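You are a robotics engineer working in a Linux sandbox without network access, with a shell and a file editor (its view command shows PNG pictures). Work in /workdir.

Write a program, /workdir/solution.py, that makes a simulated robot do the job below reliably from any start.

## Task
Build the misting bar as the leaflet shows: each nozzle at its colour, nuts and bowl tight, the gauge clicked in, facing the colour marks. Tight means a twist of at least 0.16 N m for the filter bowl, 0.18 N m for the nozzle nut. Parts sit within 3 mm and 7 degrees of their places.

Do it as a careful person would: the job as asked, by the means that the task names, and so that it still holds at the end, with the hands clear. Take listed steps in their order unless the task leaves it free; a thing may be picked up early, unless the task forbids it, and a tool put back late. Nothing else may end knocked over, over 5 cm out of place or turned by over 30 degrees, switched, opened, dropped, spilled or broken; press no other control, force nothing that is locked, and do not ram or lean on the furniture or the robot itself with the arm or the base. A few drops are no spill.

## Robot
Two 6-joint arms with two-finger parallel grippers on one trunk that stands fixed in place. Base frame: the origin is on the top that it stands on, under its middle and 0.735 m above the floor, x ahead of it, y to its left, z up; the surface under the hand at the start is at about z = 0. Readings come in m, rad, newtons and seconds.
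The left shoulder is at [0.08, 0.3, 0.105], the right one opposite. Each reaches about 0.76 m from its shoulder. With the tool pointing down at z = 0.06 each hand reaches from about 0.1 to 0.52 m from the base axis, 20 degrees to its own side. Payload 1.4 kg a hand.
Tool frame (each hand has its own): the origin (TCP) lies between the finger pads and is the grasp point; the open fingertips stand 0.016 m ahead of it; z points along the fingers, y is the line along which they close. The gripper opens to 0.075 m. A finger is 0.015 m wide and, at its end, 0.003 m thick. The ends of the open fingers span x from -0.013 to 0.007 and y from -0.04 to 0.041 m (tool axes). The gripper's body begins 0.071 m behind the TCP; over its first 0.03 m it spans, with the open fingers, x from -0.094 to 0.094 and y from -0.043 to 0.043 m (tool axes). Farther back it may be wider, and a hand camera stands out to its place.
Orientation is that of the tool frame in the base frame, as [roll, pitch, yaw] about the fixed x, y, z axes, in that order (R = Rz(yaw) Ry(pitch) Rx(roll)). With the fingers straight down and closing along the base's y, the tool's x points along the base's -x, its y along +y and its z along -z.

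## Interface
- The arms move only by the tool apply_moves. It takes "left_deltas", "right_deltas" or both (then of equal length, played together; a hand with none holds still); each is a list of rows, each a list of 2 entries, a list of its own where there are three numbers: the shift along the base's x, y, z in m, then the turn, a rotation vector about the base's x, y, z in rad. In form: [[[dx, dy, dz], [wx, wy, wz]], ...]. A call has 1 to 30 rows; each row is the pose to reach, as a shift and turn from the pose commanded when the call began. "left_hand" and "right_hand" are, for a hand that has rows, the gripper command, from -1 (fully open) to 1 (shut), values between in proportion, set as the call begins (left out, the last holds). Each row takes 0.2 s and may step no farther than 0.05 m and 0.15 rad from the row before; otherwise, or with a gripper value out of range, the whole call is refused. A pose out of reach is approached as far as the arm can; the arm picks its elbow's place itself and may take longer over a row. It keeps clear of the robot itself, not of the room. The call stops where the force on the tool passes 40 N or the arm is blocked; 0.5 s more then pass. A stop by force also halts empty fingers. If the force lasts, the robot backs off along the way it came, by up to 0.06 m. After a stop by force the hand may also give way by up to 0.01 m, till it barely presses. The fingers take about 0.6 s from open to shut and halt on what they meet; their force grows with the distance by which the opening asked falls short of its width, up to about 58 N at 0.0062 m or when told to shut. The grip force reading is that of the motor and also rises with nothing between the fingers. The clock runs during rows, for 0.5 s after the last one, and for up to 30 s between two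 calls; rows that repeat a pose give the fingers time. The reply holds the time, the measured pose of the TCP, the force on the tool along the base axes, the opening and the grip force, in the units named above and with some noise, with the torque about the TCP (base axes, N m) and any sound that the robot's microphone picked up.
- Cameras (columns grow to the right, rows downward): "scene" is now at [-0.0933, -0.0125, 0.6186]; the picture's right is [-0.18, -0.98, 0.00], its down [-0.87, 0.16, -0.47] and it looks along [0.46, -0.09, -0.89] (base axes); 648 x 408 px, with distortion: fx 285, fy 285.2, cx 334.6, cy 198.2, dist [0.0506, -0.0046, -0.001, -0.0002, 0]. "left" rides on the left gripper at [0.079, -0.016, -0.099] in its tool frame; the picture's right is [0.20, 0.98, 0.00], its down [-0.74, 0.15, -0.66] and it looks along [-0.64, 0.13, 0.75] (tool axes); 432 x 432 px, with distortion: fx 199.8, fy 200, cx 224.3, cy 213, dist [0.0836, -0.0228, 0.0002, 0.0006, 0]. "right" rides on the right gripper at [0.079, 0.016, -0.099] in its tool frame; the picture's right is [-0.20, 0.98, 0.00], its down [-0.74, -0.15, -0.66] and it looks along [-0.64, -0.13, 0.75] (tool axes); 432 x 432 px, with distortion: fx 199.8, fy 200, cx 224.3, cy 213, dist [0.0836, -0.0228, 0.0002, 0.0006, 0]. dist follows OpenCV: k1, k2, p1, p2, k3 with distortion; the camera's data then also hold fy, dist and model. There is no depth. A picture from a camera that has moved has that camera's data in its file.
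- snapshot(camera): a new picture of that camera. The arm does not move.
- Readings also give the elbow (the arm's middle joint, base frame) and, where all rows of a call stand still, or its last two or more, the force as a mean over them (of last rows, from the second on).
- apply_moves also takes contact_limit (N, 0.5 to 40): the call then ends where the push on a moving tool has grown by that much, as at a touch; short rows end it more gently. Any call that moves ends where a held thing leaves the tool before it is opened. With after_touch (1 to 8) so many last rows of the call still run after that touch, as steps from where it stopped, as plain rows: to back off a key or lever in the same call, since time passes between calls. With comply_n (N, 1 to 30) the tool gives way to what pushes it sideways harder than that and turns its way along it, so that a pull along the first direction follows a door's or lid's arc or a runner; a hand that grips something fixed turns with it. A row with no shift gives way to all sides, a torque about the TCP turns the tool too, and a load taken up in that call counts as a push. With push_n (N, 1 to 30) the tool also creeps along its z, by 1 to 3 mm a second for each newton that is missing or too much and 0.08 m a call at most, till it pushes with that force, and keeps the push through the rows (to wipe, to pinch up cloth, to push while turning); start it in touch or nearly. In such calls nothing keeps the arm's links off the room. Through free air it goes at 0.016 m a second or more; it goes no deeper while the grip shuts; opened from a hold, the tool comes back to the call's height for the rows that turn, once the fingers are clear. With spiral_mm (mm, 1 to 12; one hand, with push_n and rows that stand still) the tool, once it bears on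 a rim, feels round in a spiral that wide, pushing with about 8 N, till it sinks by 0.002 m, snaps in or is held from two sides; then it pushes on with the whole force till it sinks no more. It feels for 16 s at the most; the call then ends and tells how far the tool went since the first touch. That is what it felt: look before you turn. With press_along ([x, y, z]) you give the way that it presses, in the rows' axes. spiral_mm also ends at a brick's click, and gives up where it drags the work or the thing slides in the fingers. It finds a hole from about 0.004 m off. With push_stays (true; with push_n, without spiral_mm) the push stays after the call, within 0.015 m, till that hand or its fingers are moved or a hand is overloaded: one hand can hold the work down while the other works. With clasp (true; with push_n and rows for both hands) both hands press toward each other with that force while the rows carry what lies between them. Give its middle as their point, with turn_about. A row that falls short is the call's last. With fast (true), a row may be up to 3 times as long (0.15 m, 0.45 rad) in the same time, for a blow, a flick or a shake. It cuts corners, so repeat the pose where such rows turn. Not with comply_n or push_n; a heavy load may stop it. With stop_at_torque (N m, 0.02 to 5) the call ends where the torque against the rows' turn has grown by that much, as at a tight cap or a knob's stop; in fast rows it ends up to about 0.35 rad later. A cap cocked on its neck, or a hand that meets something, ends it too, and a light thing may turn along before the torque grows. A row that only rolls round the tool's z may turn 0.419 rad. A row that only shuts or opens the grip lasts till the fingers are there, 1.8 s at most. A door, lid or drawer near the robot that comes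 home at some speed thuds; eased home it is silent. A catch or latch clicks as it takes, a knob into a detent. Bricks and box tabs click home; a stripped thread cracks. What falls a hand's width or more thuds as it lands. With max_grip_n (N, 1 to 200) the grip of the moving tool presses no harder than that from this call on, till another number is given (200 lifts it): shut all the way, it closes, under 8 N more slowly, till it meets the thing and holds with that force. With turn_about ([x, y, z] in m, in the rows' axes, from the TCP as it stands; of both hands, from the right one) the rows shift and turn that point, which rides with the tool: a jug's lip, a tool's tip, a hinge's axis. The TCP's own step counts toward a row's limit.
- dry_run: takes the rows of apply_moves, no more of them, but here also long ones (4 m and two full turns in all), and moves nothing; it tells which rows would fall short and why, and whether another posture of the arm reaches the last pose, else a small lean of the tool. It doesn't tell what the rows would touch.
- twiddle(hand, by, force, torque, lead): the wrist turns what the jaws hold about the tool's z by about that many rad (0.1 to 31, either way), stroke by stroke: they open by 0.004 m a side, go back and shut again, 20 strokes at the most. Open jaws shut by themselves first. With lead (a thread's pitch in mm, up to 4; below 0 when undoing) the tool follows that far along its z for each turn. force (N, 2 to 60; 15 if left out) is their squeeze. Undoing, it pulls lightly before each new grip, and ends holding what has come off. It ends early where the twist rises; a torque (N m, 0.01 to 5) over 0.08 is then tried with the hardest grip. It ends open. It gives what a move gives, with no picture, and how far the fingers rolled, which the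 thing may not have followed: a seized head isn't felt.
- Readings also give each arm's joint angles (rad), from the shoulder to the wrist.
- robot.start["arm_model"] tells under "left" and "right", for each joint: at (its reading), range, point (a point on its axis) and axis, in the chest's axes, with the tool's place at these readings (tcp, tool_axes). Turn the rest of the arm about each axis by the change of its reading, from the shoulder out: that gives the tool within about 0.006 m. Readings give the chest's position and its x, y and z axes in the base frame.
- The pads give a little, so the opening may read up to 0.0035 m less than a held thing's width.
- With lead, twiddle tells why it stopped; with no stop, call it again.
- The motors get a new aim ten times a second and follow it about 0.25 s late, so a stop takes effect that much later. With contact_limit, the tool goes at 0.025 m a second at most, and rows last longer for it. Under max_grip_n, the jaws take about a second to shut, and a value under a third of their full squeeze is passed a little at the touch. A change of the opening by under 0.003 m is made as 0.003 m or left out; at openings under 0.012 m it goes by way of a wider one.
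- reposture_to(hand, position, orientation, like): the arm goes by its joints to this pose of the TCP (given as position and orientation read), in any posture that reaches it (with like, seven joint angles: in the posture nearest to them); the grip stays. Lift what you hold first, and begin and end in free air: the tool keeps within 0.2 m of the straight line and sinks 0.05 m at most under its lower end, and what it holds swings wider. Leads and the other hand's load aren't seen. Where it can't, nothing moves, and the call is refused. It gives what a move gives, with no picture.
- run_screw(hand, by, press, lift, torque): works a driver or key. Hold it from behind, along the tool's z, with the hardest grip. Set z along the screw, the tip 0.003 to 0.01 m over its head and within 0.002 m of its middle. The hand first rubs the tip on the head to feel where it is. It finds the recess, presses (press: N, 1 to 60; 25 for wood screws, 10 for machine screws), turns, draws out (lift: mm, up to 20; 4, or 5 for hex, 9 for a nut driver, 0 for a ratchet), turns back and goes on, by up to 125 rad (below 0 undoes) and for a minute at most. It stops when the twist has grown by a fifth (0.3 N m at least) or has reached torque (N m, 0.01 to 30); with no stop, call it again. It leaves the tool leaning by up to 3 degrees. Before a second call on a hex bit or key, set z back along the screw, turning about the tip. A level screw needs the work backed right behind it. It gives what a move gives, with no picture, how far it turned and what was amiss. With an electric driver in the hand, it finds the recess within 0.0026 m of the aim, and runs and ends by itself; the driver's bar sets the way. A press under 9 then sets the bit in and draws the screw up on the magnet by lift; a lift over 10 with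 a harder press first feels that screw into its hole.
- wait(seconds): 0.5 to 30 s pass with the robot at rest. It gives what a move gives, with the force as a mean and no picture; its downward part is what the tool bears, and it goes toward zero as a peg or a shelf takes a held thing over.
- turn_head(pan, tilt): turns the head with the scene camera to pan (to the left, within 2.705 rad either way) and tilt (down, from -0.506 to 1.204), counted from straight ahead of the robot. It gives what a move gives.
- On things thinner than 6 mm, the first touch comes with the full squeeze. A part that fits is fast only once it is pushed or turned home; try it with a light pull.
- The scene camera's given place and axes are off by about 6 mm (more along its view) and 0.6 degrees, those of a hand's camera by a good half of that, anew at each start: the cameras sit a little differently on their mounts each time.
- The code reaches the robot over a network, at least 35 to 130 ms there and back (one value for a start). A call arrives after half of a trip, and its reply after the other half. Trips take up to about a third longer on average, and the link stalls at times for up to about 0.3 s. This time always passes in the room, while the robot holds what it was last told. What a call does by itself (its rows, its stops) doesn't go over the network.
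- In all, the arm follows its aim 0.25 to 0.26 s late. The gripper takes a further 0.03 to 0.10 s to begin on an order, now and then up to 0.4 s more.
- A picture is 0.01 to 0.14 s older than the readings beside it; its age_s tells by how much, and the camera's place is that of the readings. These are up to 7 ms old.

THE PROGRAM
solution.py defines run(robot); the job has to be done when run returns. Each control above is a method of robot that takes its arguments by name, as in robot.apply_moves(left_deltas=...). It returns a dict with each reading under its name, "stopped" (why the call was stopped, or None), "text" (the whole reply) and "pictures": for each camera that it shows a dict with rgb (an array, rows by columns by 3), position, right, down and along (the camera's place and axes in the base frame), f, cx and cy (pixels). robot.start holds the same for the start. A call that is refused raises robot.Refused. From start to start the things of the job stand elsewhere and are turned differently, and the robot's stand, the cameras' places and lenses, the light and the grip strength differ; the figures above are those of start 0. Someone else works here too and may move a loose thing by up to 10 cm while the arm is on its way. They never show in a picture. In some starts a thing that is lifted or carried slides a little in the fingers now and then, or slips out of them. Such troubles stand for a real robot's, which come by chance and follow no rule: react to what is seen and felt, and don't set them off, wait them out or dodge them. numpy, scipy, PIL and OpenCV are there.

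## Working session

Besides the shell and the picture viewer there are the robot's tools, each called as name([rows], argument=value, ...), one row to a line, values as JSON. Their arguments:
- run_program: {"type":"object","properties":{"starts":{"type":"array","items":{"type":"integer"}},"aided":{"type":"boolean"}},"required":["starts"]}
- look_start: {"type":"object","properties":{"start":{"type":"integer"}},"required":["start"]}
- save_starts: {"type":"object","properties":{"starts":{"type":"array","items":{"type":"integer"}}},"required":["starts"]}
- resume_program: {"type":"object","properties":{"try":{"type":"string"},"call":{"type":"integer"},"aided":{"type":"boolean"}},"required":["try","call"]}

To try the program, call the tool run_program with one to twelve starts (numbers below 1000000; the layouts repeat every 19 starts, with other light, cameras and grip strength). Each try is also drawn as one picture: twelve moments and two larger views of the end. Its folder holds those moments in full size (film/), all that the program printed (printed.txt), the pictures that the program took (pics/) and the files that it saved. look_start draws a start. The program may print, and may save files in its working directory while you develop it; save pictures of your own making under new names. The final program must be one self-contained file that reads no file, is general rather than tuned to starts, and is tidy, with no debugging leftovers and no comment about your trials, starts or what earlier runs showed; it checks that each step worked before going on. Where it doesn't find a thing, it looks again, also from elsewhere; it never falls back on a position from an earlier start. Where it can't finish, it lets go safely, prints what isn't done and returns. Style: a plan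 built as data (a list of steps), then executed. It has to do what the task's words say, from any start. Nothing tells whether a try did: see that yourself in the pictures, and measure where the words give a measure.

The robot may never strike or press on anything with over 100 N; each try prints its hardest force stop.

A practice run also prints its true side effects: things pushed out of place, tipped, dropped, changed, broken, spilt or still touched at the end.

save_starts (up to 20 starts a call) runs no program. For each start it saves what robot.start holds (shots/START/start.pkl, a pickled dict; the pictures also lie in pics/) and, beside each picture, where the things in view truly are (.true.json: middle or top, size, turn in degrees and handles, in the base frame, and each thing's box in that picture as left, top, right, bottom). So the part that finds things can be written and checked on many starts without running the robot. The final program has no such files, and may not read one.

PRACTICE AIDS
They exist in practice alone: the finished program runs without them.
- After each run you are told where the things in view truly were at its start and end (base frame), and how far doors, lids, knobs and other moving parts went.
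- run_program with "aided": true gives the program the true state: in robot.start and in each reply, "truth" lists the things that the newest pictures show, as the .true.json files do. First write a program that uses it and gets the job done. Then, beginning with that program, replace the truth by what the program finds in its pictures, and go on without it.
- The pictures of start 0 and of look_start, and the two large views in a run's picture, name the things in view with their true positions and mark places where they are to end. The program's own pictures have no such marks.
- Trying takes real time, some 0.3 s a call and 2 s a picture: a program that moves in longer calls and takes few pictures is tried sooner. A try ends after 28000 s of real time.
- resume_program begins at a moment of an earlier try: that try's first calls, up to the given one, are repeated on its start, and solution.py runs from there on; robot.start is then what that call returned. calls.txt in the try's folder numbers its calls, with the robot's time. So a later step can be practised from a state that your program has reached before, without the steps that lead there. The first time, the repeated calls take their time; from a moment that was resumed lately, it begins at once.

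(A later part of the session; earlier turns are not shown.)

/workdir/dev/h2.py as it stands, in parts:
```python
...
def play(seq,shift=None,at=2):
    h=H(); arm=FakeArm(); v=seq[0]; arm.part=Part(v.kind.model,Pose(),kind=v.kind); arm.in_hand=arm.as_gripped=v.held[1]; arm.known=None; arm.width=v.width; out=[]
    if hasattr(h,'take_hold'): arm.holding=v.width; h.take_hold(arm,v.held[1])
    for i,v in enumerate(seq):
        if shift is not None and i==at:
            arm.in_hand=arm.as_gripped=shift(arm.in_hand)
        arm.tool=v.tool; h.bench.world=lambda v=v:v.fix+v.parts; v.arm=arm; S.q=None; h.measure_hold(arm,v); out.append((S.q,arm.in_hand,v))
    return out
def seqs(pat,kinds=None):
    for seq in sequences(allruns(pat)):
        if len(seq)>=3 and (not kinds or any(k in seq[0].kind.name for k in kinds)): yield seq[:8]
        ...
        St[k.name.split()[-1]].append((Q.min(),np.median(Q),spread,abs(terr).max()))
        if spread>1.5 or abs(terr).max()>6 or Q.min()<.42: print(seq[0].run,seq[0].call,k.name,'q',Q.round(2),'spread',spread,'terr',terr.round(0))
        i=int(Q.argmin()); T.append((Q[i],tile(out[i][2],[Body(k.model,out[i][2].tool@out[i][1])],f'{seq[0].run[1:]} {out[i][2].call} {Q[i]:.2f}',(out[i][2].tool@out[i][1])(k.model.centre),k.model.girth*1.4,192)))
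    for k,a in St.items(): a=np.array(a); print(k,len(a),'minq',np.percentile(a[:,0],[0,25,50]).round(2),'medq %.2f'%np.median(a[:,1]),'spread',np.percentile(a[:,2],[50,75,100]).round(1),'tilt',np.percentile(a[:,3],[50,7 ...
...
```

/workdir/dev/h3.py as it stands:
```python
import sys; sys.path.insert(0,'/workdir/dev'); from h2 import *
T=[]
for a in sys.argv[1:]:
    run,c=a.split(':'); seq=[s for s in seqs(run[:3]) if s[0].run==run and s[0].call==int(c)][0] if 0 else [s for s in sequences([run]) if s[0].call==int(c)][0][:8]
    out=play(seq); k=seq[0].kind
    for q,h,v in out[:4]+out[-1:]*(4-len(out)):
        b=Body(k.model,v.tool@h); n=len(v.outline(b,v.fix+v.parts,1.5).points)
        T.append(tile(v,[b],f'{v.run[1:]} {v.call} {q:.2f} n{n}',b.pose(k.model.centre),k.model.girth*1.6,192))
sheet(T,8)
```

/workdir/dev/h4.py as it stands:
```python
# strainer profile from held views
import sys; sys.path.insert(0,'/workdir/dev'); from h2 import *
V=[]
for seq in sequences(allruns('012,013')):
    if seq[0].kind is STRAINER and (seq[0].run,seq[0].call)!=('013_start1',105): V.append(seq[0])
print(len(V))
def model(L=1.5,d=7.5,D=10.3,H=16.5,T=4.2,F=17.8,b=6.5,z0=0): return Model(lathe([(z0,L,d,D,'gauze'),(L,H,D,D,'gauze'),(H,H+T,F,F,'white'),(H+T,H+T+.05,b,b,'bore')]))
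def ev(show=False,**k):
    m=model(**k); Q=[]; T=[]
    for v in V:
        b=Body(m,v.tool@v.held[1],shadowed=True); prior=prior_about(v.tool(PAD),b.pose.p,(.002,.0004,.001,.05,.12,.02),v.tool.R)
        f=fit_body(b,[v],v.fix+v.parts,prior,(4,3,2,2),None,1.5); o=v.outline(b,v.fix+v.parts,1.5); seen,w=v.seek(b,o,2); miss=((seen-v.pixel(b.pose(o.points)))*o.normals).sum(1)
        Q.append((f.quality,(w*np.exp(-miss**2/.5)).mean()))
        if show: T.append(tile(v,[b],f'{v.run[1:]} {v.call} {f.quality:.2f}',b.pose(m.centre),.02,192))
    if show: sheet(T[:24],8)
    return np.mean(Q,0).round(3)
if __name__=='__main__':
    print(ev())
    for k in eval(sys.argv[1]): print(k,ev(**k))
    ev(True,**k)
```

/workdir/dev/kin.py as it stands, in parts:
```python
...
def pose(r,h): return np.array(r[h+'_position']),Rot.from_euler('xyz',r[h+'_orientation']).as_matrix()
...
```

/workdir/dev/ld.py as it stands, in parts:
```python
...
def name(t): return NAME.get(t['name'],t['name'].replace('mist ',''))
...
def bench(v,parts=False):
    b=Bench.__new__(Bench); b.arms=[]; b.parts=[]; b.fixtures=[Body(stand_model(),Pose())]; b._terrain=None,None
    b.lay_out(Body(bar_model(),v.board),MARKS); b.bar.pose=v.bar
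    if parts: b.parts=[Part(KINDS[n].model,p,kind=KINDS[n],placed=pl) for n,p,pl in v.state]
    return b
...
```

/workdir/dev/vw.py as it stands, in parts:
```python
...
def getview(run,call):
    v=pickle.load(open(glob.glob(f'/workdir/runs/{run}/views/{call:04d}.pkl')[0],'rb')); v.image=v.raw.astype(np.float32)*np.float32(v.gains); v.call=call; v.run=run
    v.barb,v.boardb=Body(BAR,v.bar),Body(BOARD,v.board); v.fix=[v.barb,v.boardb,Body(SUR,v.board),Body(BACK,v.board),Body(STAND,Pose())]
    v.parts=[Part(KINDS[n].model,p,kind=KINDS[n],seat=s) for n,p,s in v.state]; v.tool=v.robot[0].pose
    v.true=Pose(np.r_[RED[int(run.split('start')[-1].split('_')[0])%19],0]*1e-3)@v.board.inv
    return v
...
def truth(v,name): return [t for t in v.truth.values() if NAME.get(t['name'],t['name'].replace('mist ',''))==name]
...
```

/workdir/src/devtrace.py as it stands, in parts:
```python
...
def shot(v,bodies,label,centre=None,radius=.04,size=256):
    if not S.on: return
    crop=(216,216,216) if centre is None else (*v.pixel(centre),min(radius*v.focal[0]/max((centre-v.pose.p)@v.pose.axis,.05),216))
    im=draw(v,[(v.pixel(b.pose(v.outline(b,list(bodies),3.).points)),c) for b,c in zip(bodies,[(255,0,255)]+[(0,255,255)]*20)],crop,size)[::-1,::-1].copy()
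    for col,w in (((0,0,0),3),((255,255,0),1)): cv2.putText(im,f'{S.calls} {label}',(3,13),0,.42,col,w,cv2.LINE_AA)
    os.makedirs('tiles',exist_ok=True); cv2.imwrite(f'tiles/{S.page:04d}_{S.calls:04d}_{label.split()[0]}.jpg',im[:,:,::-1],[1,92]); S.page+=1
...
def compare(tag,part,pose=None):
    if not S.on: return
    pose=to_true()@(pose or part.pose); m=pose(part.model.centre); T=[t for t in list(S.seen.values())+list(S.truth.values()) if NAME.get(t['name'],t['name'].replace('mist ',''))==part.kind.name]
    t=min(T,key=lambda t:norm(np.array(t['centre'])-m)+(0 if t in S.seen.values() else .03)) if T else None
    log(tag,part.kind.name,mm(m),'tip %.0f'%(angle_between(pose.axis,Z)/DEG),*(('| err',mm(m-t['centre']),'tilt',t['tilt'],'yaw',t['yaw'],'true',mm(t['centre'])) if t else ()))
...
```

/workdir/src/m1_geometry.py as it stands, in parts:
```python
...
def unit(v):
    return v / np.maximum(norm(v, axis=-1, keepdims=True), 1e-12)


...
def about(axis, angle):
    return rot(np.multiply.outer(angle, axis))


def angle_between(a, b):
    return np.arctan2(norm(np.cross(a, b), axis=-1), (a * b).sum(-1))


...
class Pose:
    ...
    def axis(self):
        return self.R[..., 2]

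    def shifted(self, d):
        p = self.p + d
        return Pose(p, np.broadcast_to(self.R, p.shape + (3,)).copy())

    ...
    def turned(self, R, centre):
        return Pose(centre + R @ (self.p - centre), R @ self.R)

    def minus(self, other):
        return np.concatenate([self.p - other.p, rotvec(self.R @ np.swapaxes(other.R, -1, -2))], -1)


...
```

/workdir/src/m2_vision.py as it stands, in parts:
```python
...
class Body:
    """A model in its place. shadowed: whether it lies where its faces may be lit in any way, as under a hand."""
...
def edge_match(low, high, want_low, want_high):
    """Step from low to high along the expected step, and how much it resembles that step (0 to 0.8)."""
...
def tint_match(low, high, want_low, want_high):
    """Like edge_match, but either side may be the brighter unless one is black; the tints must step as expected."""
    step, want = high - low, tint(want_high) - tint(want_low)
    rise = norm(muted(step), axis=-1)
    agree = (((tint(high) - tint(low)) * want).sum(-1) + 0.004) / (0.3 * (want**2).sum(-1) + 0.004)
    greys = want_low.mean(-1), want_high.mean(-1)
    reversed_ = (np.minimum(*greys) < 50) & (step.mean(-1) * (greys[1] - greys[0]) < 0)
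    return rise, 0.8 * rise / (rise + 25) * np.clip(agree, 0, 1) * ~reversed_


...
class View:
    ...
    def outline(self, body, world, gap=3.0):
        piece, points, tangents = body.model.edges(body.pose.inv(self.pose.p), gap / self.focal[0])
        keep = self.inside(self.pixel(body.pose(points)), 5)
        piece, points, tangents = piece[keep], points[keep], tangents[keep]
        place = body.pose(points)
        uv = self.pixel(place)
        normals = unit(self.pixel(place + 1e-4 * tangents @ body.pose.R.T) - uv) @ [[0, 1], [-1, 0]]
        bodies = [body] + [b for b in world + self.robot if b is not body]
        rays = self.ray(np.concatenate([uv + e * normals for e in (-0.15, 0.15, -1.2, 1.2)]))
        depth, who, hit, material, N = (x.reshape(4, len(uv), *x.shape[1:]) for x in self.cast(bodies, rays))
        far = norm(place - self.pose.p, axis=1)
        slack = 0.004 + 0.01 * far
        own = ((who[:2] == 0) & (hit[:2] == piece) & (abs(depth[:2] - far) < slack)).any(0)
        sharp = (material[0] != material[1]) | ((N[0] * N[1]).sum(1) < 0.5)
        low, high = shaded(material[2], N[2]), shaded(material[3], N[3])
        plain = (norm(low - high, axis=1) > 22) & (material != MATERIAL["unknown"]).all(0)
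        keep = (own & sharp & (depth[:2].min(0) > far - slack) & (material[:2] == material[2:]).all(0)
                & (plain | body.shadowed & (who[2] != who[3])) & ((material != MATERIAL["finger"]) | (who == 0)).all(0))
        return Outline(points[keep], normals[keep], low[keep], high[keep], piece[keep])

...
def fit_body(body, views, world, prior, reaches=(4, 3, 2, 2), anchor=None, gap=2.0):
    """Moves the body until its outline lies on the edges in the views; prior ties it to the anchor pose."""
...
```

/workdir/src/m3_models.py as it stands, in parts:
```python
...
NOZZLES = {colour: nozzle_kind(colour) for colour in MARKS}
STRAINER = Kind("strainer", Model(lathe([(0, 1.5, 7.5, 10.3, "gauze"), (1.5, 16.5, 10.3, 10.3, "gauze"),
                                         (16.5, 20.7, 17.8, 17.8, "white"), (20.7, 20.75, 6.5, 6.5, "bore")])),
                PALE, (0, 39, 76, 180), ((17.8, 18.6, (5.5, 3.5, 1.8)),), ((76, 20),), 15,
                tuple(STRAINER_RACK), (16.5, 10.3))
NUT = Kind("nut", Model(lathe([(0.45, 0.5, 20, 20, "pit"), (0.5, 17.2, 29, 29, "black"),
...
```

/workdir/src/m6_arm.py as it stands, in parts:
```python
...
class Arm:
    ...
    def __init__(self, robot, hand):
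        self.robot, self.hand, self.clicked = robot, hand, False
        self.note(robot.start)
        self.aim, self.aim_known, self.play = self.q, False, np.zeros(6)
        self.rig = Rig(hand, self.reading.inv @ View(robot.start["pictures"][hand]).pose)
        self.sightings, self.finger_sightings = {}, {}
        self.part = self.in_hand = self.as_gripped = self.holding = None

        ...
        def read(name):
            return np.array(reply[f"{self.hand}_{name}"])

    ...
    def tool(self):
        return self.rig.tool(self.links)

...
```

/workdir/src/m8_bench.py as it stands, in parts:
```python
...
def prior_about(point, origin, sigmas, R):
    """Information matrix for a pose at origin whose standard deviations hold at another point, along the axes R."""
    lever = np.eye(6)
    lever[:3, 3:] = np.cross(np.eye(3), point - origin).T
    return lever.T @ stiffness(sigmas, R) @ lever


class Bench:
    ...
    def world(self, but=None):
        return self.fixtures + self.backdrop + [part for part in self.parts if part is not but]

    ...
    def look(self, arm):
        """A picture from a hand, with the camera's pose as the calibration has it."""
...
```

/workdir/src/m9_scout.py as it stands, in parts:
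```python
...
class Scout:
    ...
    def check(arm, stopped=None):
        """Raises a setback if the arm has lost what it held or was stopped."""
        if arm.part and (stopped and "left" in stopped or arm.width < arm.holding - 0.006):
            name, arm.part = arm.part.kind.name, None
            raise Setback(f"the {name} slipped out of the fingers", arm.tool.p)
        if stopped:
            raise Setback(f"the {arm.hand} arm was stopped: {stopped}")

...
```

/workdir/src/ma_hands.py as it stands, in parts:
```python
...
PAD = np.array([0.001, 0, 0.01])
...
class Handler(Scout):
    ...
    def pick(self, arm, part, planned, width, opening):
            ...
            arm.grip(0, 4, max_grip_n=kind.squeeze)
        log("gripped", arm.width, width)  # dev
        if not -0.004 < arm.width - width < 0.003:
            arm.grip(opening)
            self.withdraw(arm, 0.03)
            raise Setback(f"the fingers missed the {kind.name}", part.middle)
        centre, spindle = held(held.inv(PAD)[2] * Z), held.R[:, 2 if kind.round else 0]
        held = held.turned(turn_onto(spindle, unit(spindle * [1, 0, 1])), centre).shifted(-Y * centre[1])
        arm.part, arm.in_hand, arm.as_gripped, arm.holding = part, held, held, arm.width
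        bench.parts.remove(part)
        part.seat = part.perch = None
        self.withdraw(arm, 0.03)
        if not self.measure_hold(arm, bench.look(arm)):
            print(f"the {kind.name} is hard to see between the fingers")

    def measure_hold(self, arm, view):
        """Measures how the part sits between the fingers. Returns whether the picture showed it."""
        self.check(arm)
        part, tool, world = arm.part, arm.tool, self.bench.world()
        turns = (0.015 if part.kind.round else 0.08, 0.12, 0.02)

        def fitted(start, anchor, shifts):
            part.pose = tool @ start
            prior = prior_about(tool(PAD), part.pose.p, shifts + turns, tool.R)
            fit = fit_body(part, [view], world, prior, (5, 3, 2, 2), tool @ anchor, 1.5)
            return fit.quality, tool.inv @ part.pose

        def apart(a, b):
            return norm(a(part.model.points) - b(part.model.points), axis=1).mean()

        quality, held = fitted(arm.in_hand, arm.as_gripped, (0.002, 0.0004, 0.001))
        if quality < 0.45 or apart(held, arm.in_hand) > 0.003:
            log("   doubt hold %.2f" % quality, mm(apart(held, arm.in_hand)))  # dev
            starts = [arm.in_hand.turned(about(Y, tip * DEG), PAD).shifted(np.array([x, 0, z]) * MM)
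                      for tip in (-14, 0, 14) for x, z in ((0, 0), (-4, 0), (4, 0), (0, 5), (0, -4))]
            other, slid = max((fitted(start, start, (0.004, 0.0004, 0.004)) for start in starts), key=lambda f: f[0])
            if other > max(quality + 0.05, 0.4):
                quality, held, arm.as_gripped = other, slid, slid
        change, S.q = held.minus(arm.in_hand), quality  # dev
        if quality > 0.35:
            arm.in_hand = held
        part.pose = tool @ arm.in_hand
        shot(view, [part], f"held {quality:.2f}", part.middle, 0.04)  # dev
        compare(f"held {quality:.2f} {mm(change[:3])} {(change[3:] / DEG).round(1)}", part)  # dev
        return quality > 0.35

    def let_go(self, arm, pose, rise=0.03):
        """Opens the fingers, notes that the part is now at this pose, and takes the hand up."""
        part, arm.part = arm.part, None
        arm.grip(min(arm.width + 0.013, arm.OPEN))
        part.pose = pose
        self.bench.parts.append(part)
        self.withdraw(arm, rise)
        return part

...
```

View /workdir/pics/v.png

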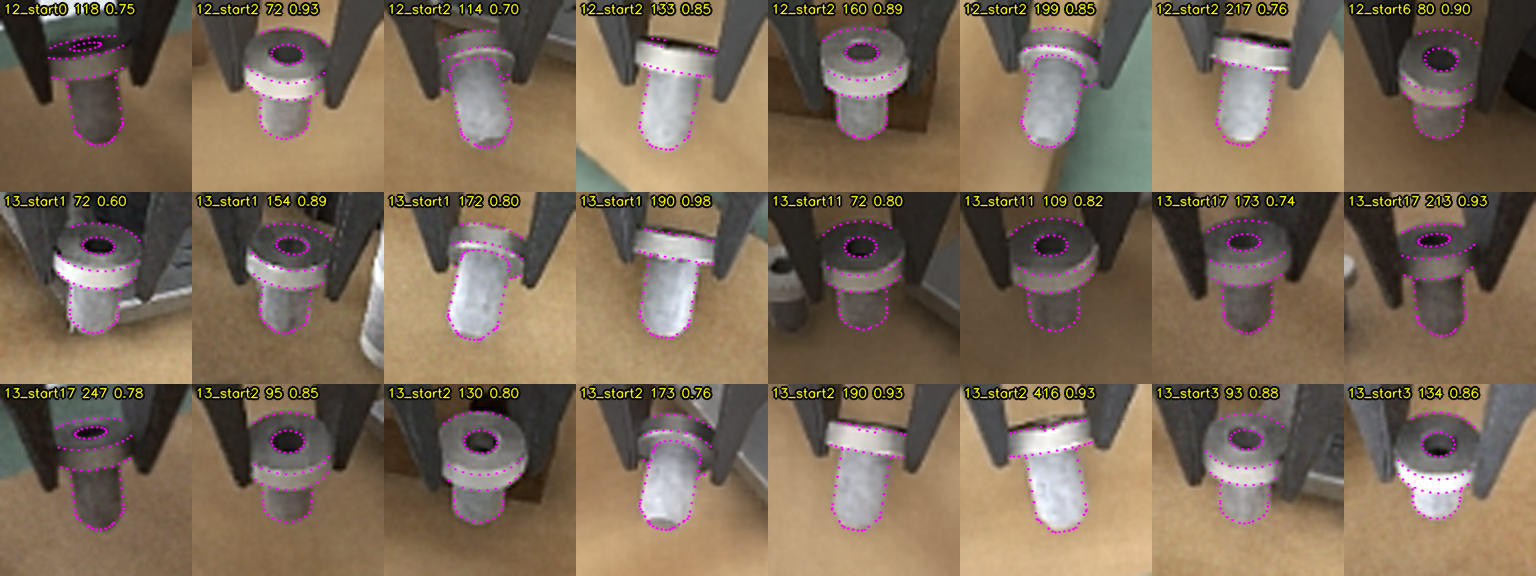

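```bash
cd /workdir && python3 - <<'E'
import sys; sys.path.insert(0,'/workdir/dev'); from vw import *
v=getview('013_start2',4); print({t['name']:t['size'] for t in v.truth.values()})
E
python3 dev/h4.py "[dict(L=3,d=5.5,F=18,H=H,T=T,b=6.6) for H,T in ((16.5,4.7),(16.5,5),(16.2,4.7),(16.2,5),(16,5),(16,4.7),(16.5,4.4),(16.8,4.7),(15.7,5))]"
```

```text
{'filter screen': [0.023, 0.023, 0.053], 'thimble strainer': [0.018, 0.018, 0.021], 'red mist nozzle': [0.018, 0.018, 0.031], 'yellow mist nozzle': [0.018, 0.018, 0.031], 'green mist nozzle': [0.018, 0.018, 0.031], 'blue mist nozzle': [0.018, 0.018, 0.031], 'filter bowl': [0.049, 0.049, 0.06], 'pressure gauge': [0.042, 0.02, 0.065], 'nozzle nut': [0.029, 0.028, 0.021], 'misting bar': [0.388, 0.09, 0.07]}
33
[0.779 0.62 ]
{'L': 3, 'd': 5.5, 'F': 18, 'H': 16.5, 'T': 4.7, 'b': 6.6} [0.844 0.7  ]
{'L': 3, 'd': 5.5, 'F': 18, 'H': 16.5, 'T': 5, 'b': 6.6} [0.822 0.674]
{'L': 3, 'd': 5.5, 'F': 18, 'H': 16.2, 'T': 4.7, 'b': 6.6} [0.846 0.699]
{'L': 3, 'd': 5.5, 'F': 18, 'H': 16.2, 'T': 5, 'b': 6.6} [0.829 0.684]
{'L': 3, 'd': 5.5, 'F': 18, 'H': 16, 'T': 5, 'b': 6.6} [0.828 0.684]
{'L': 3, 'd': 5.5, 'F': 18, 'H': 16, 'T': 4.7, 'b': 6.6} [0.852 0.701]
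{'L': 3, 'd': 5.5, 'F': 18, 'H': 16.5, 'T': 4.4, 'b': 6.6} [0.825 0.686]
{'L': 3, 'd': 5.5, 'F': 18, 'H': 16.8, 'T': 4.7, 'b': 6.6} [0.836 0.682]
{'L': 3, 'd': 5.5, 'F': 18, 'H': 15.7, 'T': 5, 'b': 6.6} [0.836 0.682]
```

```bash
cd /workdir && python3 - <<'E'
import sys; sys.path.insert(0,'/workdir/dev'); from ed import sub
sub('m3','''[(0, 1.5, 7.5, 10.3, "gauze"), (1.5, 16.5, 10.3, 10.3, "gauze"),
                                         (16.5, 20.7, 17.8, 17.8, "white"), (20.7, 20.75, 6.5, 6.5, "bore")]''','''[(0, 3, 5.5, 10.3, "gauze"), (3, 16.2, 10.3, 10.3, "gauze"),
                                         (16.2, 20.9, 18, 18, "white"), (20.9, 20.95, 6.6, 6.6, "bore")]''')
sub('m3','tuple(STRAINER_RACK), (16.5, 10.3))','tuple(STRAINER_RACK), (16.2, 10.3))')
s=open('src/ma_hands.py').read(); a=s.index("        part, tool, world = arm.part, arm.tool, self.bench.world()\n"); b=s.index("        change, S.q =")
s=s[:a]+'''        part, tool, world = arm.part, arm.tool, self.bench.world()
        turns = ({STRAINER: 0.06, GAUGE: 0.08}.get(part.kind, 0.015), 0.1, 0.02)

        def fitted(start, anchor, shifts):
            body = Body(part.model, tool @ start, shadowed=True)
            prior = prior_about(tool(PAD), body.pose.p, shifts + turns, tool.R)
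            fit = fit_body(body, [view], world, prior, (4, 3, 2, 2), tool @ anchor, 1.5)
            return fit.quality * min(fit.count / 40, 1), tool.inv @ body.pose

        def apart(a, b):
            return norm(a(part.model.points) - b(part.model.points), axis=1).mean()

        quality, held = fitted(arm.in_hand, arm.as_gripped, (0.002, 0.0004, 0.001))
        if quality < arm.clearest - 0.12 or apart(held, arm.in_hand) > 0.002:
            log("   doubt hold %.2f" % quality, mm(apart(held, arm.in_hand)))  # dev
            S.wide = getattr(S, "wide", 0) + 1  # dev
            starts = [arm.in_hand.turned(rot(np.array(turn) * DEG), PAD).shifted(np.array([x, 0, z]) * MM)
                      for turn in ((0, 0, 0), (0, -14, 0), (0, 14, 0)) for x, z in ((0, 0), (-4, 0), (4, 0), (0, 4), (0, -4))]
            starts += [arm.in_hand.turned(about(X, skew * DEG), PAD) for skew in (-12, 12) if part.kind is STRAINER]
            other, slid = max((fitted(start, start, (0.002, 0.0004, 0.002)) for start in starts),
                              key=lambda f: f[0] - 10 * apart(f[1], arm.in_hand))
            if other > max(quality + 0.08, 0.6):
                quality, held, arm.as_gripped = other, slid, slid
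            arm.clearest = min(arm.clearest, quality + 0.05)
'''+s[b:]
s=s.replace("if quality > 0.35:\n            arm.in_hand = held","if quality > 0.5:\n            arm.in_hand = held").replace("        return quality > 0.35\n","        return quality > 0.5\n")
s=s.replace("arm.part, arm.in_hand, arm.as_gripped, arm.holding = part, held, held, arm.width","arm.part, arm.in_hand, arm.as_gripped, arm.holding, arm.clearest = part, held, held, arm.width, 0.85")
open('src/ma_hands.py','w').write(s)
sub('m6',"self.as_gripped = self.holding = None","self.as_gripped = self.holding = self.clearest = None")
s=open('dev/h2.py').read().replace("arm.known=None","arm.clearest=.85").replace("Q.min()<.42","Q.min()<.6").replace("Body(k.model,out[i][2].tool@out[i][1])","Body(k.model,out[i][2].tool@out[i][1],shadowed=True)")
s+="    print('wide',S.wide)\n"
open('dev/h2.py','w').write(s)
E
time python3 dev/h2.py 012,013
```

```text
012_start0 66 gauge q [0.4  0.55 0.57 0.63 0.56 0.57 0.55 0.56] spread 1.8 terr [-0. -1. -0.  0. -2.  1.  1.  1.]
012_start0 118 strainer q [0.79 0.92 0.71 0.71 0.7  0.76 0.8  0.85] spread 4.8 terr [ 1.  1.  1.  1. -0.  1.  0. -1.]
012_start0 190 nut q [0.45 0.7  0.7  0.68 0.28 0.33 0.52] spread 1.1 terr [-0. -1. -1. -0. -1. -0.  1.]
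012_start0 419 nut q [0.49 0.95 0.81 0.76 0.62 0.61 0.58 0.57] spread 0.2 terr [-1. -1. -0. -1. -2. -2. -2. -2.]
012_start0 551 nut q [0.45 0.31 0.21 0.24 0.31 0.19 0.22 0.25] spread 0.0 terr [ 1. -0.  0. -1.  0.  0. -0. -1.]
012_start1 146 gauge q [0.64 0.81 0.74 0.77 0.75 0.75 0.8  0.81] spread 2.9 terr [-4. -1.  0. -0. -0. -1. -1. -0.]
012_start1 350 gauge q [0.65 0.76 0.74 0.76 0.73 0.73 0.74 0.74] spread 5.0 terr [-1.  1.  3.  5.  5.  6.  6.  6.]
012_start6 162 nut q [0.64 0.86 0.88 0.62 0.63 0.58] spread 0.8 terr [-0. -0. -0. -0. -0.  1.]
012_start7 141 bowl q [0.5  0.65 0.63 0.67 0.56 0.58 0.59 0.51] spread 1.3 terr [ 0.  1.  2.  1. -1. -1. -1.  1.]
013_start1 263 gauge q [0.29 0.42 0.4  0.4  0.42 0.42] spread 0.0 terr [ 0. -1. -1. -1. -1.  1.]
013_start11 109 strainer q [0.86 0.85 0.85 0.79 0.83 0.85 0.9  0.78] spread 3.0 terr [1. 3. 3. 2. 2. 3. 1. 1.]
013_start17 94 screen q [0.83 0.78 0.82 0.8  0.76 0.88 0.9  0.87] spread 0.5 terr [-177. -177. -177. -177. -177. -176. -176. -176.]
013_start2 416 strainer q [0.84 0.77 0.82 0.7  0.64 0.66 0.41 0.  ] spread 5.5 terr [   1.   -0.   -1.    0.   -6.   -3.  -86. -103.]
013_start3 196 strainer q [0.87 0.58 0.64 0.68 0.89] spread 0.7 terr [-0. -1.  0. -0.  0.]
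013_start4 69 screen q [0.47 0.42 0.33 0.32 0.3  0.27 0.23] spread 0.0 terr [-0. -0. -1. -1.  0. -1. -1.]
013_start4 149 bowl q [0.38 0.42 0.42 0.37 0.41 0.36] spread 0.0 terr [ 0. -0. -0. -0.  0.  0.]
013_start7 123 bowl q [0.43 0.59 0.61 0.62 0.57 0.58 0.57] spread 1.1 terr [0. 1. 2. 1. 1. 1. 1.]
013_start9 73 strainer q [0.82 0.84 0.87 0.83 0.85 0.79 0.84 0.89] spread 2.9 terr [2. 1. 2. 2. 2. 3. 4. 3.]
013_start9 182 strainer q [0.73 0.88 0.88 0.84 0.83 0.77] spread 3.1 terr [ 2. -0.  2.  2.  2.  1.]
013_start9 213 gauge q [0.64 0.52 0.44 0.42] spread 1.4 terr [-1.  3.  2. -0.]
013_start9 233 gauge q [0.43 0.39 0.41 0.4  0.4 ] spread 0.0 terr [ 0. -2. -2. -2.  2.]
gauge 8 minq [0.29 0.4  0.51] medq 0.60 spread [1.2 2.1 5. ] tilt [2.5 3.2 5.8]
strainer 25 minq [0.   0.67 0.75] medq 0.83 spread [0.9 1.3 5.5] tilt [  2.2   3.  102.7]
nozzle 4 minq [0.66 0.66 0.68] medq 0.76 spread [0.2 0.2 0.3] tilt [1.7 2.  2.2]
nut 4 minq [0.19 0.25 0.38] medq 0.57 spread [0.5 0.9 1.1] tilt [0.9 1.4 2.1]
screen 4 minq [0.23 0.63 0.82] medq 0.86 spread [0.4 0.4 0.5] tilt [  1.9  45.8 177.2]
bowl 3 minq [0.36 0.39 0.43] medq 0.58 spread [1.1 1.2 1.3] tilt [1.7 1.7 1.8]
wide 41
real	0m45.057s
user	0m44.553s
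sys	0m0.452s
```

View /workdir/pics/v.png

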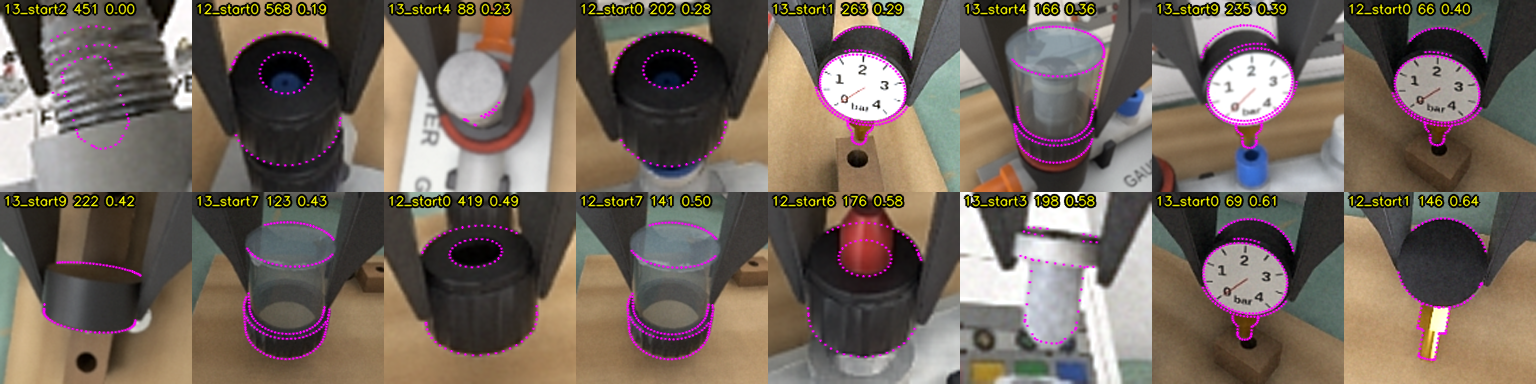

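```bash
cd /workdir && python3 - <<'E'
import sys; sys.path.insert(0,'/workdir/dev'); from ed import sub
sub('m2','''    """Like edge_match, but either side may be the brighter unless one is black; the tints must step as expected."""''','''    """Like edge_match, but a step also counts where just its tints are as expected, whichever side is the brighter."""''')
sub('m2','''    greys = want_low.mean(-1), want_high.mean(-1)
    reversed_ = (np.minimum(*greys) < 50) & (step.mean(-1) * (greys[1] - greys[0]) < 0)
    return rise, 0.8 * rise / (rise + 25) * np.clip(agree, 0, 1) * ~reversed_
''','''    score = 0.8 * rise / (rise + 25) * np.clip(agree, 0, 1) * (np.minimum(want_low.mean(-1), want_high.mean(-1)) > 50)
    return rise, np.maximum(score, edge_match(low, high, want_low, want_high)[1])
''')
sub('m2','''        plain = (norm(low - high, axis=1) > 22) & (material != MATERIAL["unknown"]).all(0)
        keep = (own & sharp & (depth[:2].min(0) > far - slack) & (material[:2] == material[2:]).all(0)
                & (plain | body.shadowed & (who[2] != who[3])) & ((material != MATERIAL["finger"]) | (who == 0)).all(0))
''','''        foreign = ((material == MATERIAL["unknown"]) | (material == MATERIAL["finger"]) & (who != 0)).any(0)
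        telling = (norm(low - high, axis=1) > 22) & ~foreign
        if body.shadowed:
            telling |= (who[2] != who[3]) & (np.maximum(low.mean(1), high.mean(1)) > 70)
        keep = own & sharp & telling & (depth[:2].min(0) > far - slack) & (material[:2] == material[2:]).all(0)
''')
s=open('dev/h2.py').read().replace("'terr',terr.round(0))","'terr',terr.round(0),*(('\\n   est',[mm(o[1](k.model.centre)-out[0][1](k.model.centre)).round().astype(int).tolist() for o in out],'\\n   tru',[mm(o[2].tc-out[0][2].tc).round().astype(int).tolist() for o in out if o[2].tc is not None and out[0][2].tc is not None]) if spread>2.5 else ()))")
open('dev/h2.py','w').write(s)
E
time python3 dev/h2.py 012,013
```

```text
012_start0 118 strainer q [0.79 0.9  0.7  0.71 0.72 0.75 0.77 0.79] spread 4.4 terr [ 1.  1.  0.  1.  0.  1. -0. -2.] 
   est [[0, 0, 0], [0, 0, 0], [-1, 0, 0], [0, 0, 0], [0, 0, 0], [0, 0, 0], [1, 0, -2], [1, 0, -2]] 
   tru [[0, 0, 0], [-1, 1, -1], [-2, 3, -1], [-2, 3, -1], [-3, 3, 0], [-2, 3, -1], [-3, 2, -3], [-2, 2, -2]]
012_start0 551 nut q [0.76 0.68 0.62 0.69 0.62 0.58 0.61 0.67] spread 1.1 terr [ 1.  0.  0. -0.  0.  0.  0.  1.]
012_start1 350 gauge q [0.75 0.71 0.69 0.68 0.67 0.68 0.72 0.67] spread 4.2 terr [-1. -0.  2.  3.  3.  4.  4.  4.] 
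   est [[0, 0, 0], [-1, 0, 0], [-1, 0, 1], [-1, 0, 1], [-1, 0, 1], [-1, 0, 1], [-1, 0, 1], [-1, 0, 1]] 
   tru [[0, 0, 0], [-1, 1, -4], [-1, 1, -3], [-2, 1, -2], [-1, 1, -3], [-1, 1, -3], [-1, 1, -2], [-1, 2, -2]]
012_start7 141 bowl q [0.6  0.7  0.65 0.7  0.63 0.65 0.63 0.69] spread 1.3 terr [ 1.  1.  2.  1. -1. -1. -1.  1.]
013_start1 105 strainer q [0.69 0.81 0.8  0.81 0.82 0.87 0.81] spread 1.6 terr [-3.  1.  1. -1.  1.  0. -2.]
013_start1 190 strainer q [0.83 0.7  0.71 0.68 0.78] spread 4.4 terr [-1. -0.  6.  7.  8.] 
   est [[0, 0, 0], [-1, 0, 0], [1, 0, -1], [1, 0, -1], [1, 0, -1]] 
   tru [[0, 0, 0], [2, -1, -3], [1, -1, -4], [2, 0, -4], [1, 0, -4]]
013_start11 109 strainer q [0.85 0.85 0.87 0.87 0.86 0.9  0.91 0.79] spread 2.9 terr [1. 2. 3. 2. 2. 3. 1. 0.] 
   est [[0, 0, 0], [0, 0, 0], [0, 0, 0], [0, 0, 0], [0, 0, 0], [0, 0, 0], [0, 0, -1], [1, 0, -2]] 
   tru [[0, 0, 0], [0, -1, -2], [0, -1, -1], [0, -1, -2], [0, -1, -1], [0, -1, -1], [0, 0, -2], [2, 0, -3]]
013_start17 94 screen q [0.83 0.88 0.85 0.82 0.8  0.9  0.88 0.86] spread 0.5 terr [-177. -176. -177. -177. -177. -176. -176. -176.]
013_start2 190 strainer q [0.89 0.64 0.65 0.58 0.58 0.7  0.77 0.77] spread 0.5 terr [ 1. -0. -0. -0. -0. -0. -0. -1.]
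013_start2 416 strainer q [0.82 0.68 0.71 0.67 0.76 0.67 0.6  0.  ] spread 4.4 terr [   1.   -1.   -1.    0.  -14.  -26.  -93. -115.] 
   est [[0, 0, 0], [0, 0, 0], [0, 0, 0], [0, 0, -1], [-2, -1, 4], [-2, -1, 0], [-2, -2, 0], [-2, -2, 0]] 
   tru [[0, 0, 0], [1, 1, -3], [1, 0, -3], [2, 0, -4], [3, 0, -6], [3, 0, -8], [-8, 0, -17], [-11, 1, -17]]
013_start3 134 strainer q [0.87 0.86 0.79 0.78 0.73 0.79 0.8  0.75] spread 3.4 terr [ 0.  0. -3. -2. -2. -3.  5.  5.] 
   est [[0, 0, 0], [1, 0, 0], [0, 0, 0], [1, 0, 0], [0, 0, 0], [1, 0, 0], [0, -2, 1], [0, -2, 1]] 
   tru [[0, 0, 0], [0, -2, 2], [0, -2, 1], [0, -2, 1], [0, -1, 1], [0, -2, 1], [0, -2, 0], [0, -1, 1]]
013_start4 69 screen q [0.54 0.5  0.31 0.32 0.25 0.28 0.87] spread 0.4 terr [-0. -1. -1. -1. -0. -1. -0.]
013_start4 149 bowl q [0.39 0.48 0.46 0.43 0.47 0.38] spread 0.0 terr [ 0. -0. -0. -0.  0.  0.]
013_start7 123 bowl q [0.59 0.68 0.69 0.69 0.65 0.64 0.66] spread 0.4 terr [1. 1. 2. 1. 0. 0. 1.]
013_start9 182 strainer q [0.7  0.85 0.75 0.7  0.73 0.78] spread 2.4 terr [ 2. -0.  1.  1.  1.  0.]
013_start9 213 gauge q [0.81 0.62 0.6  0.55] spread 0.4 terr [-0.  3.  1. -1.]
013_start9 233 gauge q [0.57 0.65 0.66 0.65 0.68] spread 0.9 terr [-0. -2. -2. -2.  2.]
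gauge 8 minq [0.55 0.6  0.69] medq 0.72 spread [0.8 1.  4.2] tilt [2.4 3.2 4.4]
strainer 25 minq [0.   0.69 0.73] medq 0.81 spread [0.8 1.6 4.4] tilt [  2.    3.3 115.1]
nozzle 4 minq [0.67 0.68 0.71] medq 0.77 spread [0.2 0.2 0.3] tilt [1.5 1.6 1.9]
nut 4 minq [0.58 0.66 0.71] medq 0.80 spread [0.6 1.  1.1] tilt [1.  1.2 1.7]
screen 4 minq [0.25 0.66 0.82] medq 0.86 spread [0.4 0.5 0.5] tilt [  2.   45.9 177.3]
bowl 3 minq [0.38 0.49 0.59] medq 0.65 spread [0.4 0.8 1.3] tilt [1.6 1.6 1.7]
wide 43
real	0m53.831s
user	0m53.198s
sys	0m0.443s
```

```bash
cd /workdir && sed -i 's/b=Body(k.model,v.tool@h);/b=Body(k.model,v.tool@h,shadowed=True);/; s/out\[:4\]+out\[-1:\]\*(4-len(out))/[out[i] for i in (0,1,2,-1)]/' dev/h3.py && python3 dev/h3.py 013_start1:190 013_start3:134 013_start4:149 013_start4:69 012_start1:350 013_start1:105
```

```text
(no output)
```

View /workdir/pics/v.png

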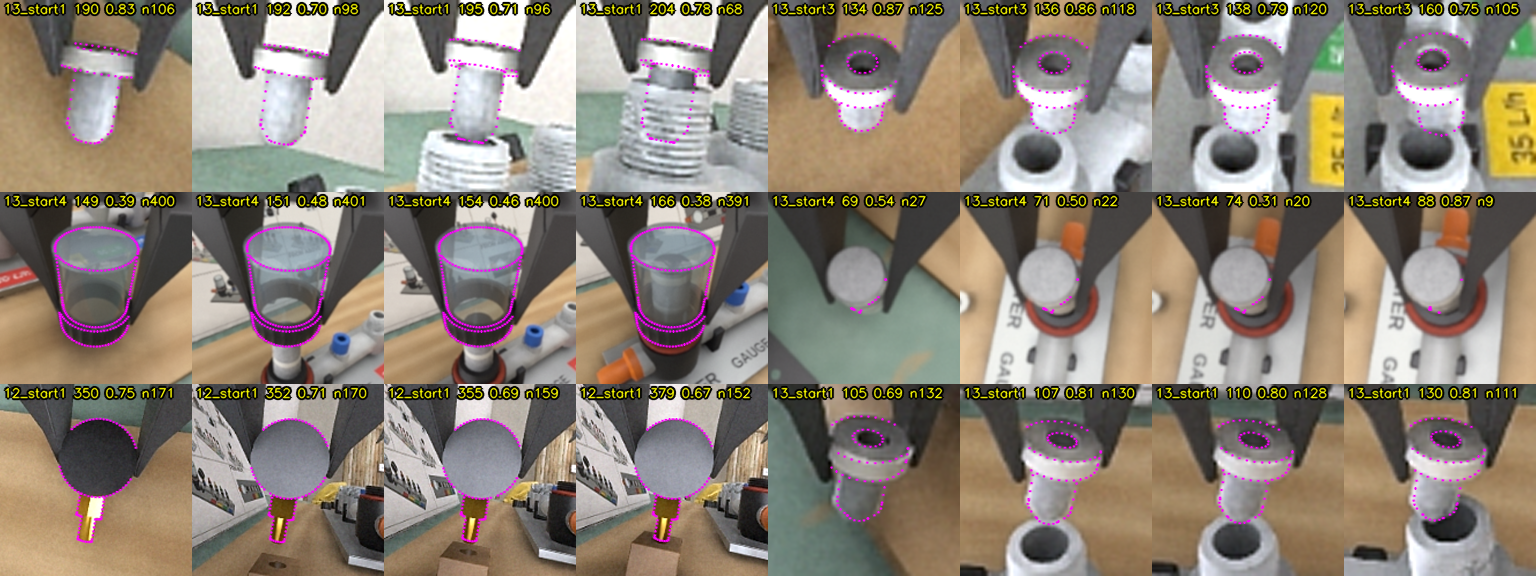

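```bash
cd /workdir && python3 - <<'E'
import sys; sys.path.insert(0,'/workdir/dev'); from ed import sub
sub('m2','''        telling = (norm(low - high, axis=1) > 22) & ~foreign
        if body.shadowed:
            telling |= (who[2] != who[3]) & (np.maximum(low.mean(1), high.mean(1)) > 70)
        keep = own & sharp & telling & (depth[:2].min(0) > far - slack) & (material[:2] == material[2:]).all(0)
''','''        telling = (norm(low - high, axis=1) > 22) & ~foreign & (material[:2] == material[2:]).all(0)
        if body.shadowed:
            telling |= (who[0] != who[1]) & (who[:2] == who[2:]).all(0) & (np.maximum(low.mean(1), high.mean(1)) > 70)
        keep = own & sharp & telling & (depth[:2].min(0) > far - slack)
''')
sub('ma',"get(part.kind, 0.015), 0.1, 0.02)","get(part.kind, 0.015), 0.06, 0.02)")
sub('ma',"if other > max(quality + 0.08, 0.6):","if other > max(quality + 0.13, 0.5):")
sub('ma',"if quality > 0.5:\n            arm.in_hand","if quality > 0.35:\n            arm.in_hand"); sub('ma',"return quality > 0.5\n","return quality > 0.35\n")
E
cat > dev/h5.py <<'E'
import sys; sys.path.insert(0,'/workdir/dev'); from h2 import *
rng=np.random.default_rng(0); St=collections.defaultdict(list)
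for seq in seqs('012,013'):
    seq=seq[:4]; k=seq[0].kind; ref=play(seq)
    for mode in ('shift','turn'):
        g=seq[2].tool.R.T@Z*[1,0,1]; d=rng.uniform(2,6)*MM*unit(g); a=rng.choice([-1,1])*rng.uniform(6,16)*DEG
        out=play(seq,(lambda h:h.shifted(d)) if mode=='shift' else (lambda h:h.turned(about(Y,a),PAD)))
        v=out[-1][2]; e=v.tool.R@(out[-1][1].p-ref[-1][1].p); ray=unit((v.tool@ref[-1][1]).p-v.pose.p); lat=norm(e-ray*(e@ray))
        St[k.name.split()[-1],mode].append((mm(lat),mm(abs(e@ray)),angle_between(out[-1][1].axis,ref[-1][1].axis)/DEG))
for k,a in sorted(St.items()): a=np.array(a); print(k,len(a),*[f'{n} {np.percentile(a[:,i],[50,80,100]).round(1)}' for i,n in enumerate(('across','along','tilt'))])
E
python3 dev/h2.py 012,013 | tail -7 & python3 dev/h5.py; wait
```

```text
gauge 8 minq [0.53 0.6  0.68] medq 0.72 spread [0.8 1.2 2.4] tilt [2.4 3.2 4.1]
strainer 25 minq [0.   0.7  0.73] medq 0.82 spread [0.8 1.2 5.6] tilt [  2.2   3.9 115.3]
nozzle 4 minq [0.67 0.68 0.7 ] medq 0.77 spread [0.2 0.2 0.3] tilt [1.4 1.6 1.9]
nut 4 minq [0.58 0.66 0.71] medq 0.80 spread [0.6 0.9 1. ] tilt [0.9 1.2 1.6]
screen 4 minq [0.62 0.74 0.79] medq 0.82 spread [0.6 0.8 1.5] tilt [  5.1  50.5 177.8]
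bowl 3 minq [0.38 0.49 0.59] medq 0.65 spread [1.2 2.  2.9] tilt [1.6 1.6 1.7]
wide 42
('bowl', 'shift') 3 across [0.2 0.3 0.4] along [0.3 0.5 0.6] tilt [0.3 0.4 0.5]
('bowl', 'turn') 3 across [0.9 1.5 1.9] along [0.7 1.7 2.3] tilt [ 1.6  9.6 14.9]
('gauge', 'shift') 8 across [0.  0.1 0.3] along [0.1 0.2 0.7] tilt [0.1 0.3 1.1]
('gauge', 'turn') 8 across [0.1 0.8 2. ] along [0.2 0.4 3.5] tilt [0.2 1.9 6.6]
('nozzle', 'shift') 4 across [0.2 0.4 0.6] along [1.4 2.2 2.3] tilt [1.2 2.5 3.5]
('nozzle', 'turn') 4 across [0.2 2.1 4.9] along [0.6 0.7 0.8] tilt [ 1.2  5.7 12. ]
('nut', 'shift') 4 across [0.1 0.1 0.1] along [0.9 1.1 1.3] tilt [0.3 0.4 0.4]
('nut', 'turn') 4 across [0.6 0.8 1.1] along [0.6 0.9 1.2] tilt [4.2 5.9 8.3]
('screen', 'shift') 4 across [0.2 0.5 0.8] along [0.6 1.4 2.3] tilt [0.3 0.7 0.9]
('screen', 'turn') 4 across [0.1 2.1 5.1] along [0.2 1.1 2.2] tilt [0.2 2.5 5.8]
('strainer', 'shift') 25 across [0.5 1.  4. ] along [1.8 3.  7.7] tilt [ 1.4  3.7 17.1]
('strainer', 'turn') 25 across [0.4 0.9 6.2] along [0.8 2.  6.8] tilt [ 1.8  5.5 29.1]
```

```bash
cd /workdir && python3 - <<'E'
s=open('src/ma_hands.py').read(); a=s.index("    def measure_hold(self"); b=s.index("    def let_go(self")
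s=s[:a]+'''    def measure_hold(self, arm, view, fresh=False):
        """Measures how the part sits between the fingers. Returns whether the picture showed it.

        Unless it is fresh from the grip, a part that has moved has most likely slid along its own axis."""
        self.check(arm)
        part, tool, world, before = arm.part, arm.tool, self.bench.world(), arm.in_hand
        upward = unit(before.axis * [1, 0, 1])
        axes = tool.R @ np.array([np.cross(Y, upward), Y, upward]).T
        shifts = (0.0018, 0.0004, 0.0013) if fresh else (0.0008, 0.0004, 0.0025)
        turns = ({STRAINER: 0.06, GAUGE: 0.08}.get(part.kind, 0.015), 0.06, 0.02)

        def fitted(start, anchor):
            body = Body(part.model, tool @ start, shadowed=True)
            prior = prior_about(tool(PAD), body.pose.p, shifts + turns, axes)
            fit = fit_body(body, [view], world, prior, (4, 3, 2, 2), tool @ anchor, 1.5)
            return fit.quality * min(fit.count / 40, 1), tool.inv @ body.pose

        def moved(pose):
            return norm(pose(part.model.points) - before(part.model.points), axis=1).mean()

        quality, held = fitted(before, arm.as_gripped)
        if quality < arm.clearest - 0.1 or moved(held) > 0.002:
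            log("   doubt hold %.2f" % quality, mm(moved(held)))  # dev
            S.wide = getattr(S, "wide", 0) + 1  # dev
            starts = [before.turned(about(Y, tip * DEG), PAD).shifted(slide * MM * upward)
                      for tip in (0, -12, 12) for slide in (0, -4, 4, -8)]
            starts += [before.shifted(slide * MM * np.cross(Y, upward)) for slide in (-4, 4)]
            starts += [before.turned(about(np.cross(Y, upward), skew * DEG), PAD) for skew in (-12, 12) if part.kind is STRAINER]
            other, slid = max((fitted(start, start) for start in starts), key=lambda f: f[0] - 10 * moved(f[1]))
            if other > max(quality + 0.12, 0.5):
                quality, held, arm.as_gripped = other, slid, slid
            arm.clearest = min(arm.clearest, quality + 0.03)
        if quality > 0.35:
            arm.in_hand = held
            arm.as_gripped = held if fresh else arm.as_gripped
        part.pose = tool @ arm.in_hand
        change, S.q = held.minus(before), quality  # dev
        shot(view, [Body(part.model, part.pose, shadowed=True)], f"held {quality:.2f}", part.middle, 0.04)  # dev
        compare(f"held {quality:.2f} {mm(change[:3])} {(change[3:] / DEG).round(1)}", part)  # dev
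        return quality > 0.35

'''+s[b:]
s=s.replace("if not self.measure_hold(arm, bench.look(arm)):","if not self.measure_hold(arm, bench.look(arm), True):")
open('src/ma_hands.py','w').write(s)
s=open('dev/h2.py').read().replace("h.measure_hold(arm,v);","h.measure_hold(arm,v,i==0);"); open('dev/h2.py','w').write(s)
E
python3 dev/h2.py 012,013 | tail -7 & python3 dev/h5.py; wait
```

```text
gauge 8 minq [0.55 0.6  0.68] medq 0.72 spread [0.8 0.8 1.3] tilt [1.9 3.3 4.5]
strainer 25 minq [0.02 0.67 0.74] medq 0.83 spread [0.6 0.9 5.7] tilt [  2.2   3.4 115.2]
nozzle 4 minq [0.66 0.67 0.7 ] medq 0.77 spread [0.2 0.2 0.4] tilt [1.2 1.4 1.9]
nut 4 minq [0.59 0.68 0.71] medq 0.81 spread [0.4 0.5 0.6] tilt [0.8 1.2 1.7]
screen 4 minq [0.62 0.75 0.8 ] medq 0.82 spread [0.4 0.5 0.6] tilt [  2.   46.1 177.9]
bowl 3 minq [0.38 0.49 0.59] medq 0.66 spread [1.3 2.3 3.3] tilt [1.6 1.6 1.6]
wide 39
('bowl', 'shift') 3 across [0.  0.1 0.1] along [0.1 0.1 0.1] tilt [0.1 0.1 0.1]
('bowl', 'turn') 3 across [0.  1.1 1.9] along [0.1 0.7 1.1] tilt [ 0.1  7.4 12.3]
('gauge', 'shift') 8 across [0.  0.1 1.2] along [0.2 0.2 1.4] tilt [0.1 0.1 1. ]
('gauge', 'turn') 8 across [0.2 1.  2. ] along [0.2 1.  3.6] tilt [0.2 2.2 6. ]
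('nozzle', 'shift') 4 across [0.3 0.6 0.7] along [0.6 2.3 4.6] tilt [0.8 1.8 2.6]
('nozzle', 'turn') 4 across [0.2 0.7 1.2] along [0.2 0.2 0.2] tilt [0.7 1.7 2.8]
('nut', 'shift') 4 across [0. 0. 0.] along [0.1 0.1 0.2] tilt [0.1 0.1 0.2]
('nut', 'turn') 4 across [0.8 1.  1.1] along [1.  1.1 1.1] tilt [6.1 8.  8.2]
('screen', 'shift') 4 across [0.  0.  0.1] along [0.1 0.6 1.3] tilt [0.1 0.1 0.2]
('screen', 'turn') 4 across [0.  0.  0.1] along [0.1 0.5 1.1] tilt [0.1 0.2 0.2]
('strainer', 'shift') 25 across [0.1 0.6 1.9] along [0.6 2.  5.5] tilt [ 0.7  3.6 12.7]
('strainer', 'turn') 25 across [0.2 0.7 6.1] along [0.5 1.5 4.7] tilt [ 0.9  4.8 16.5]
```

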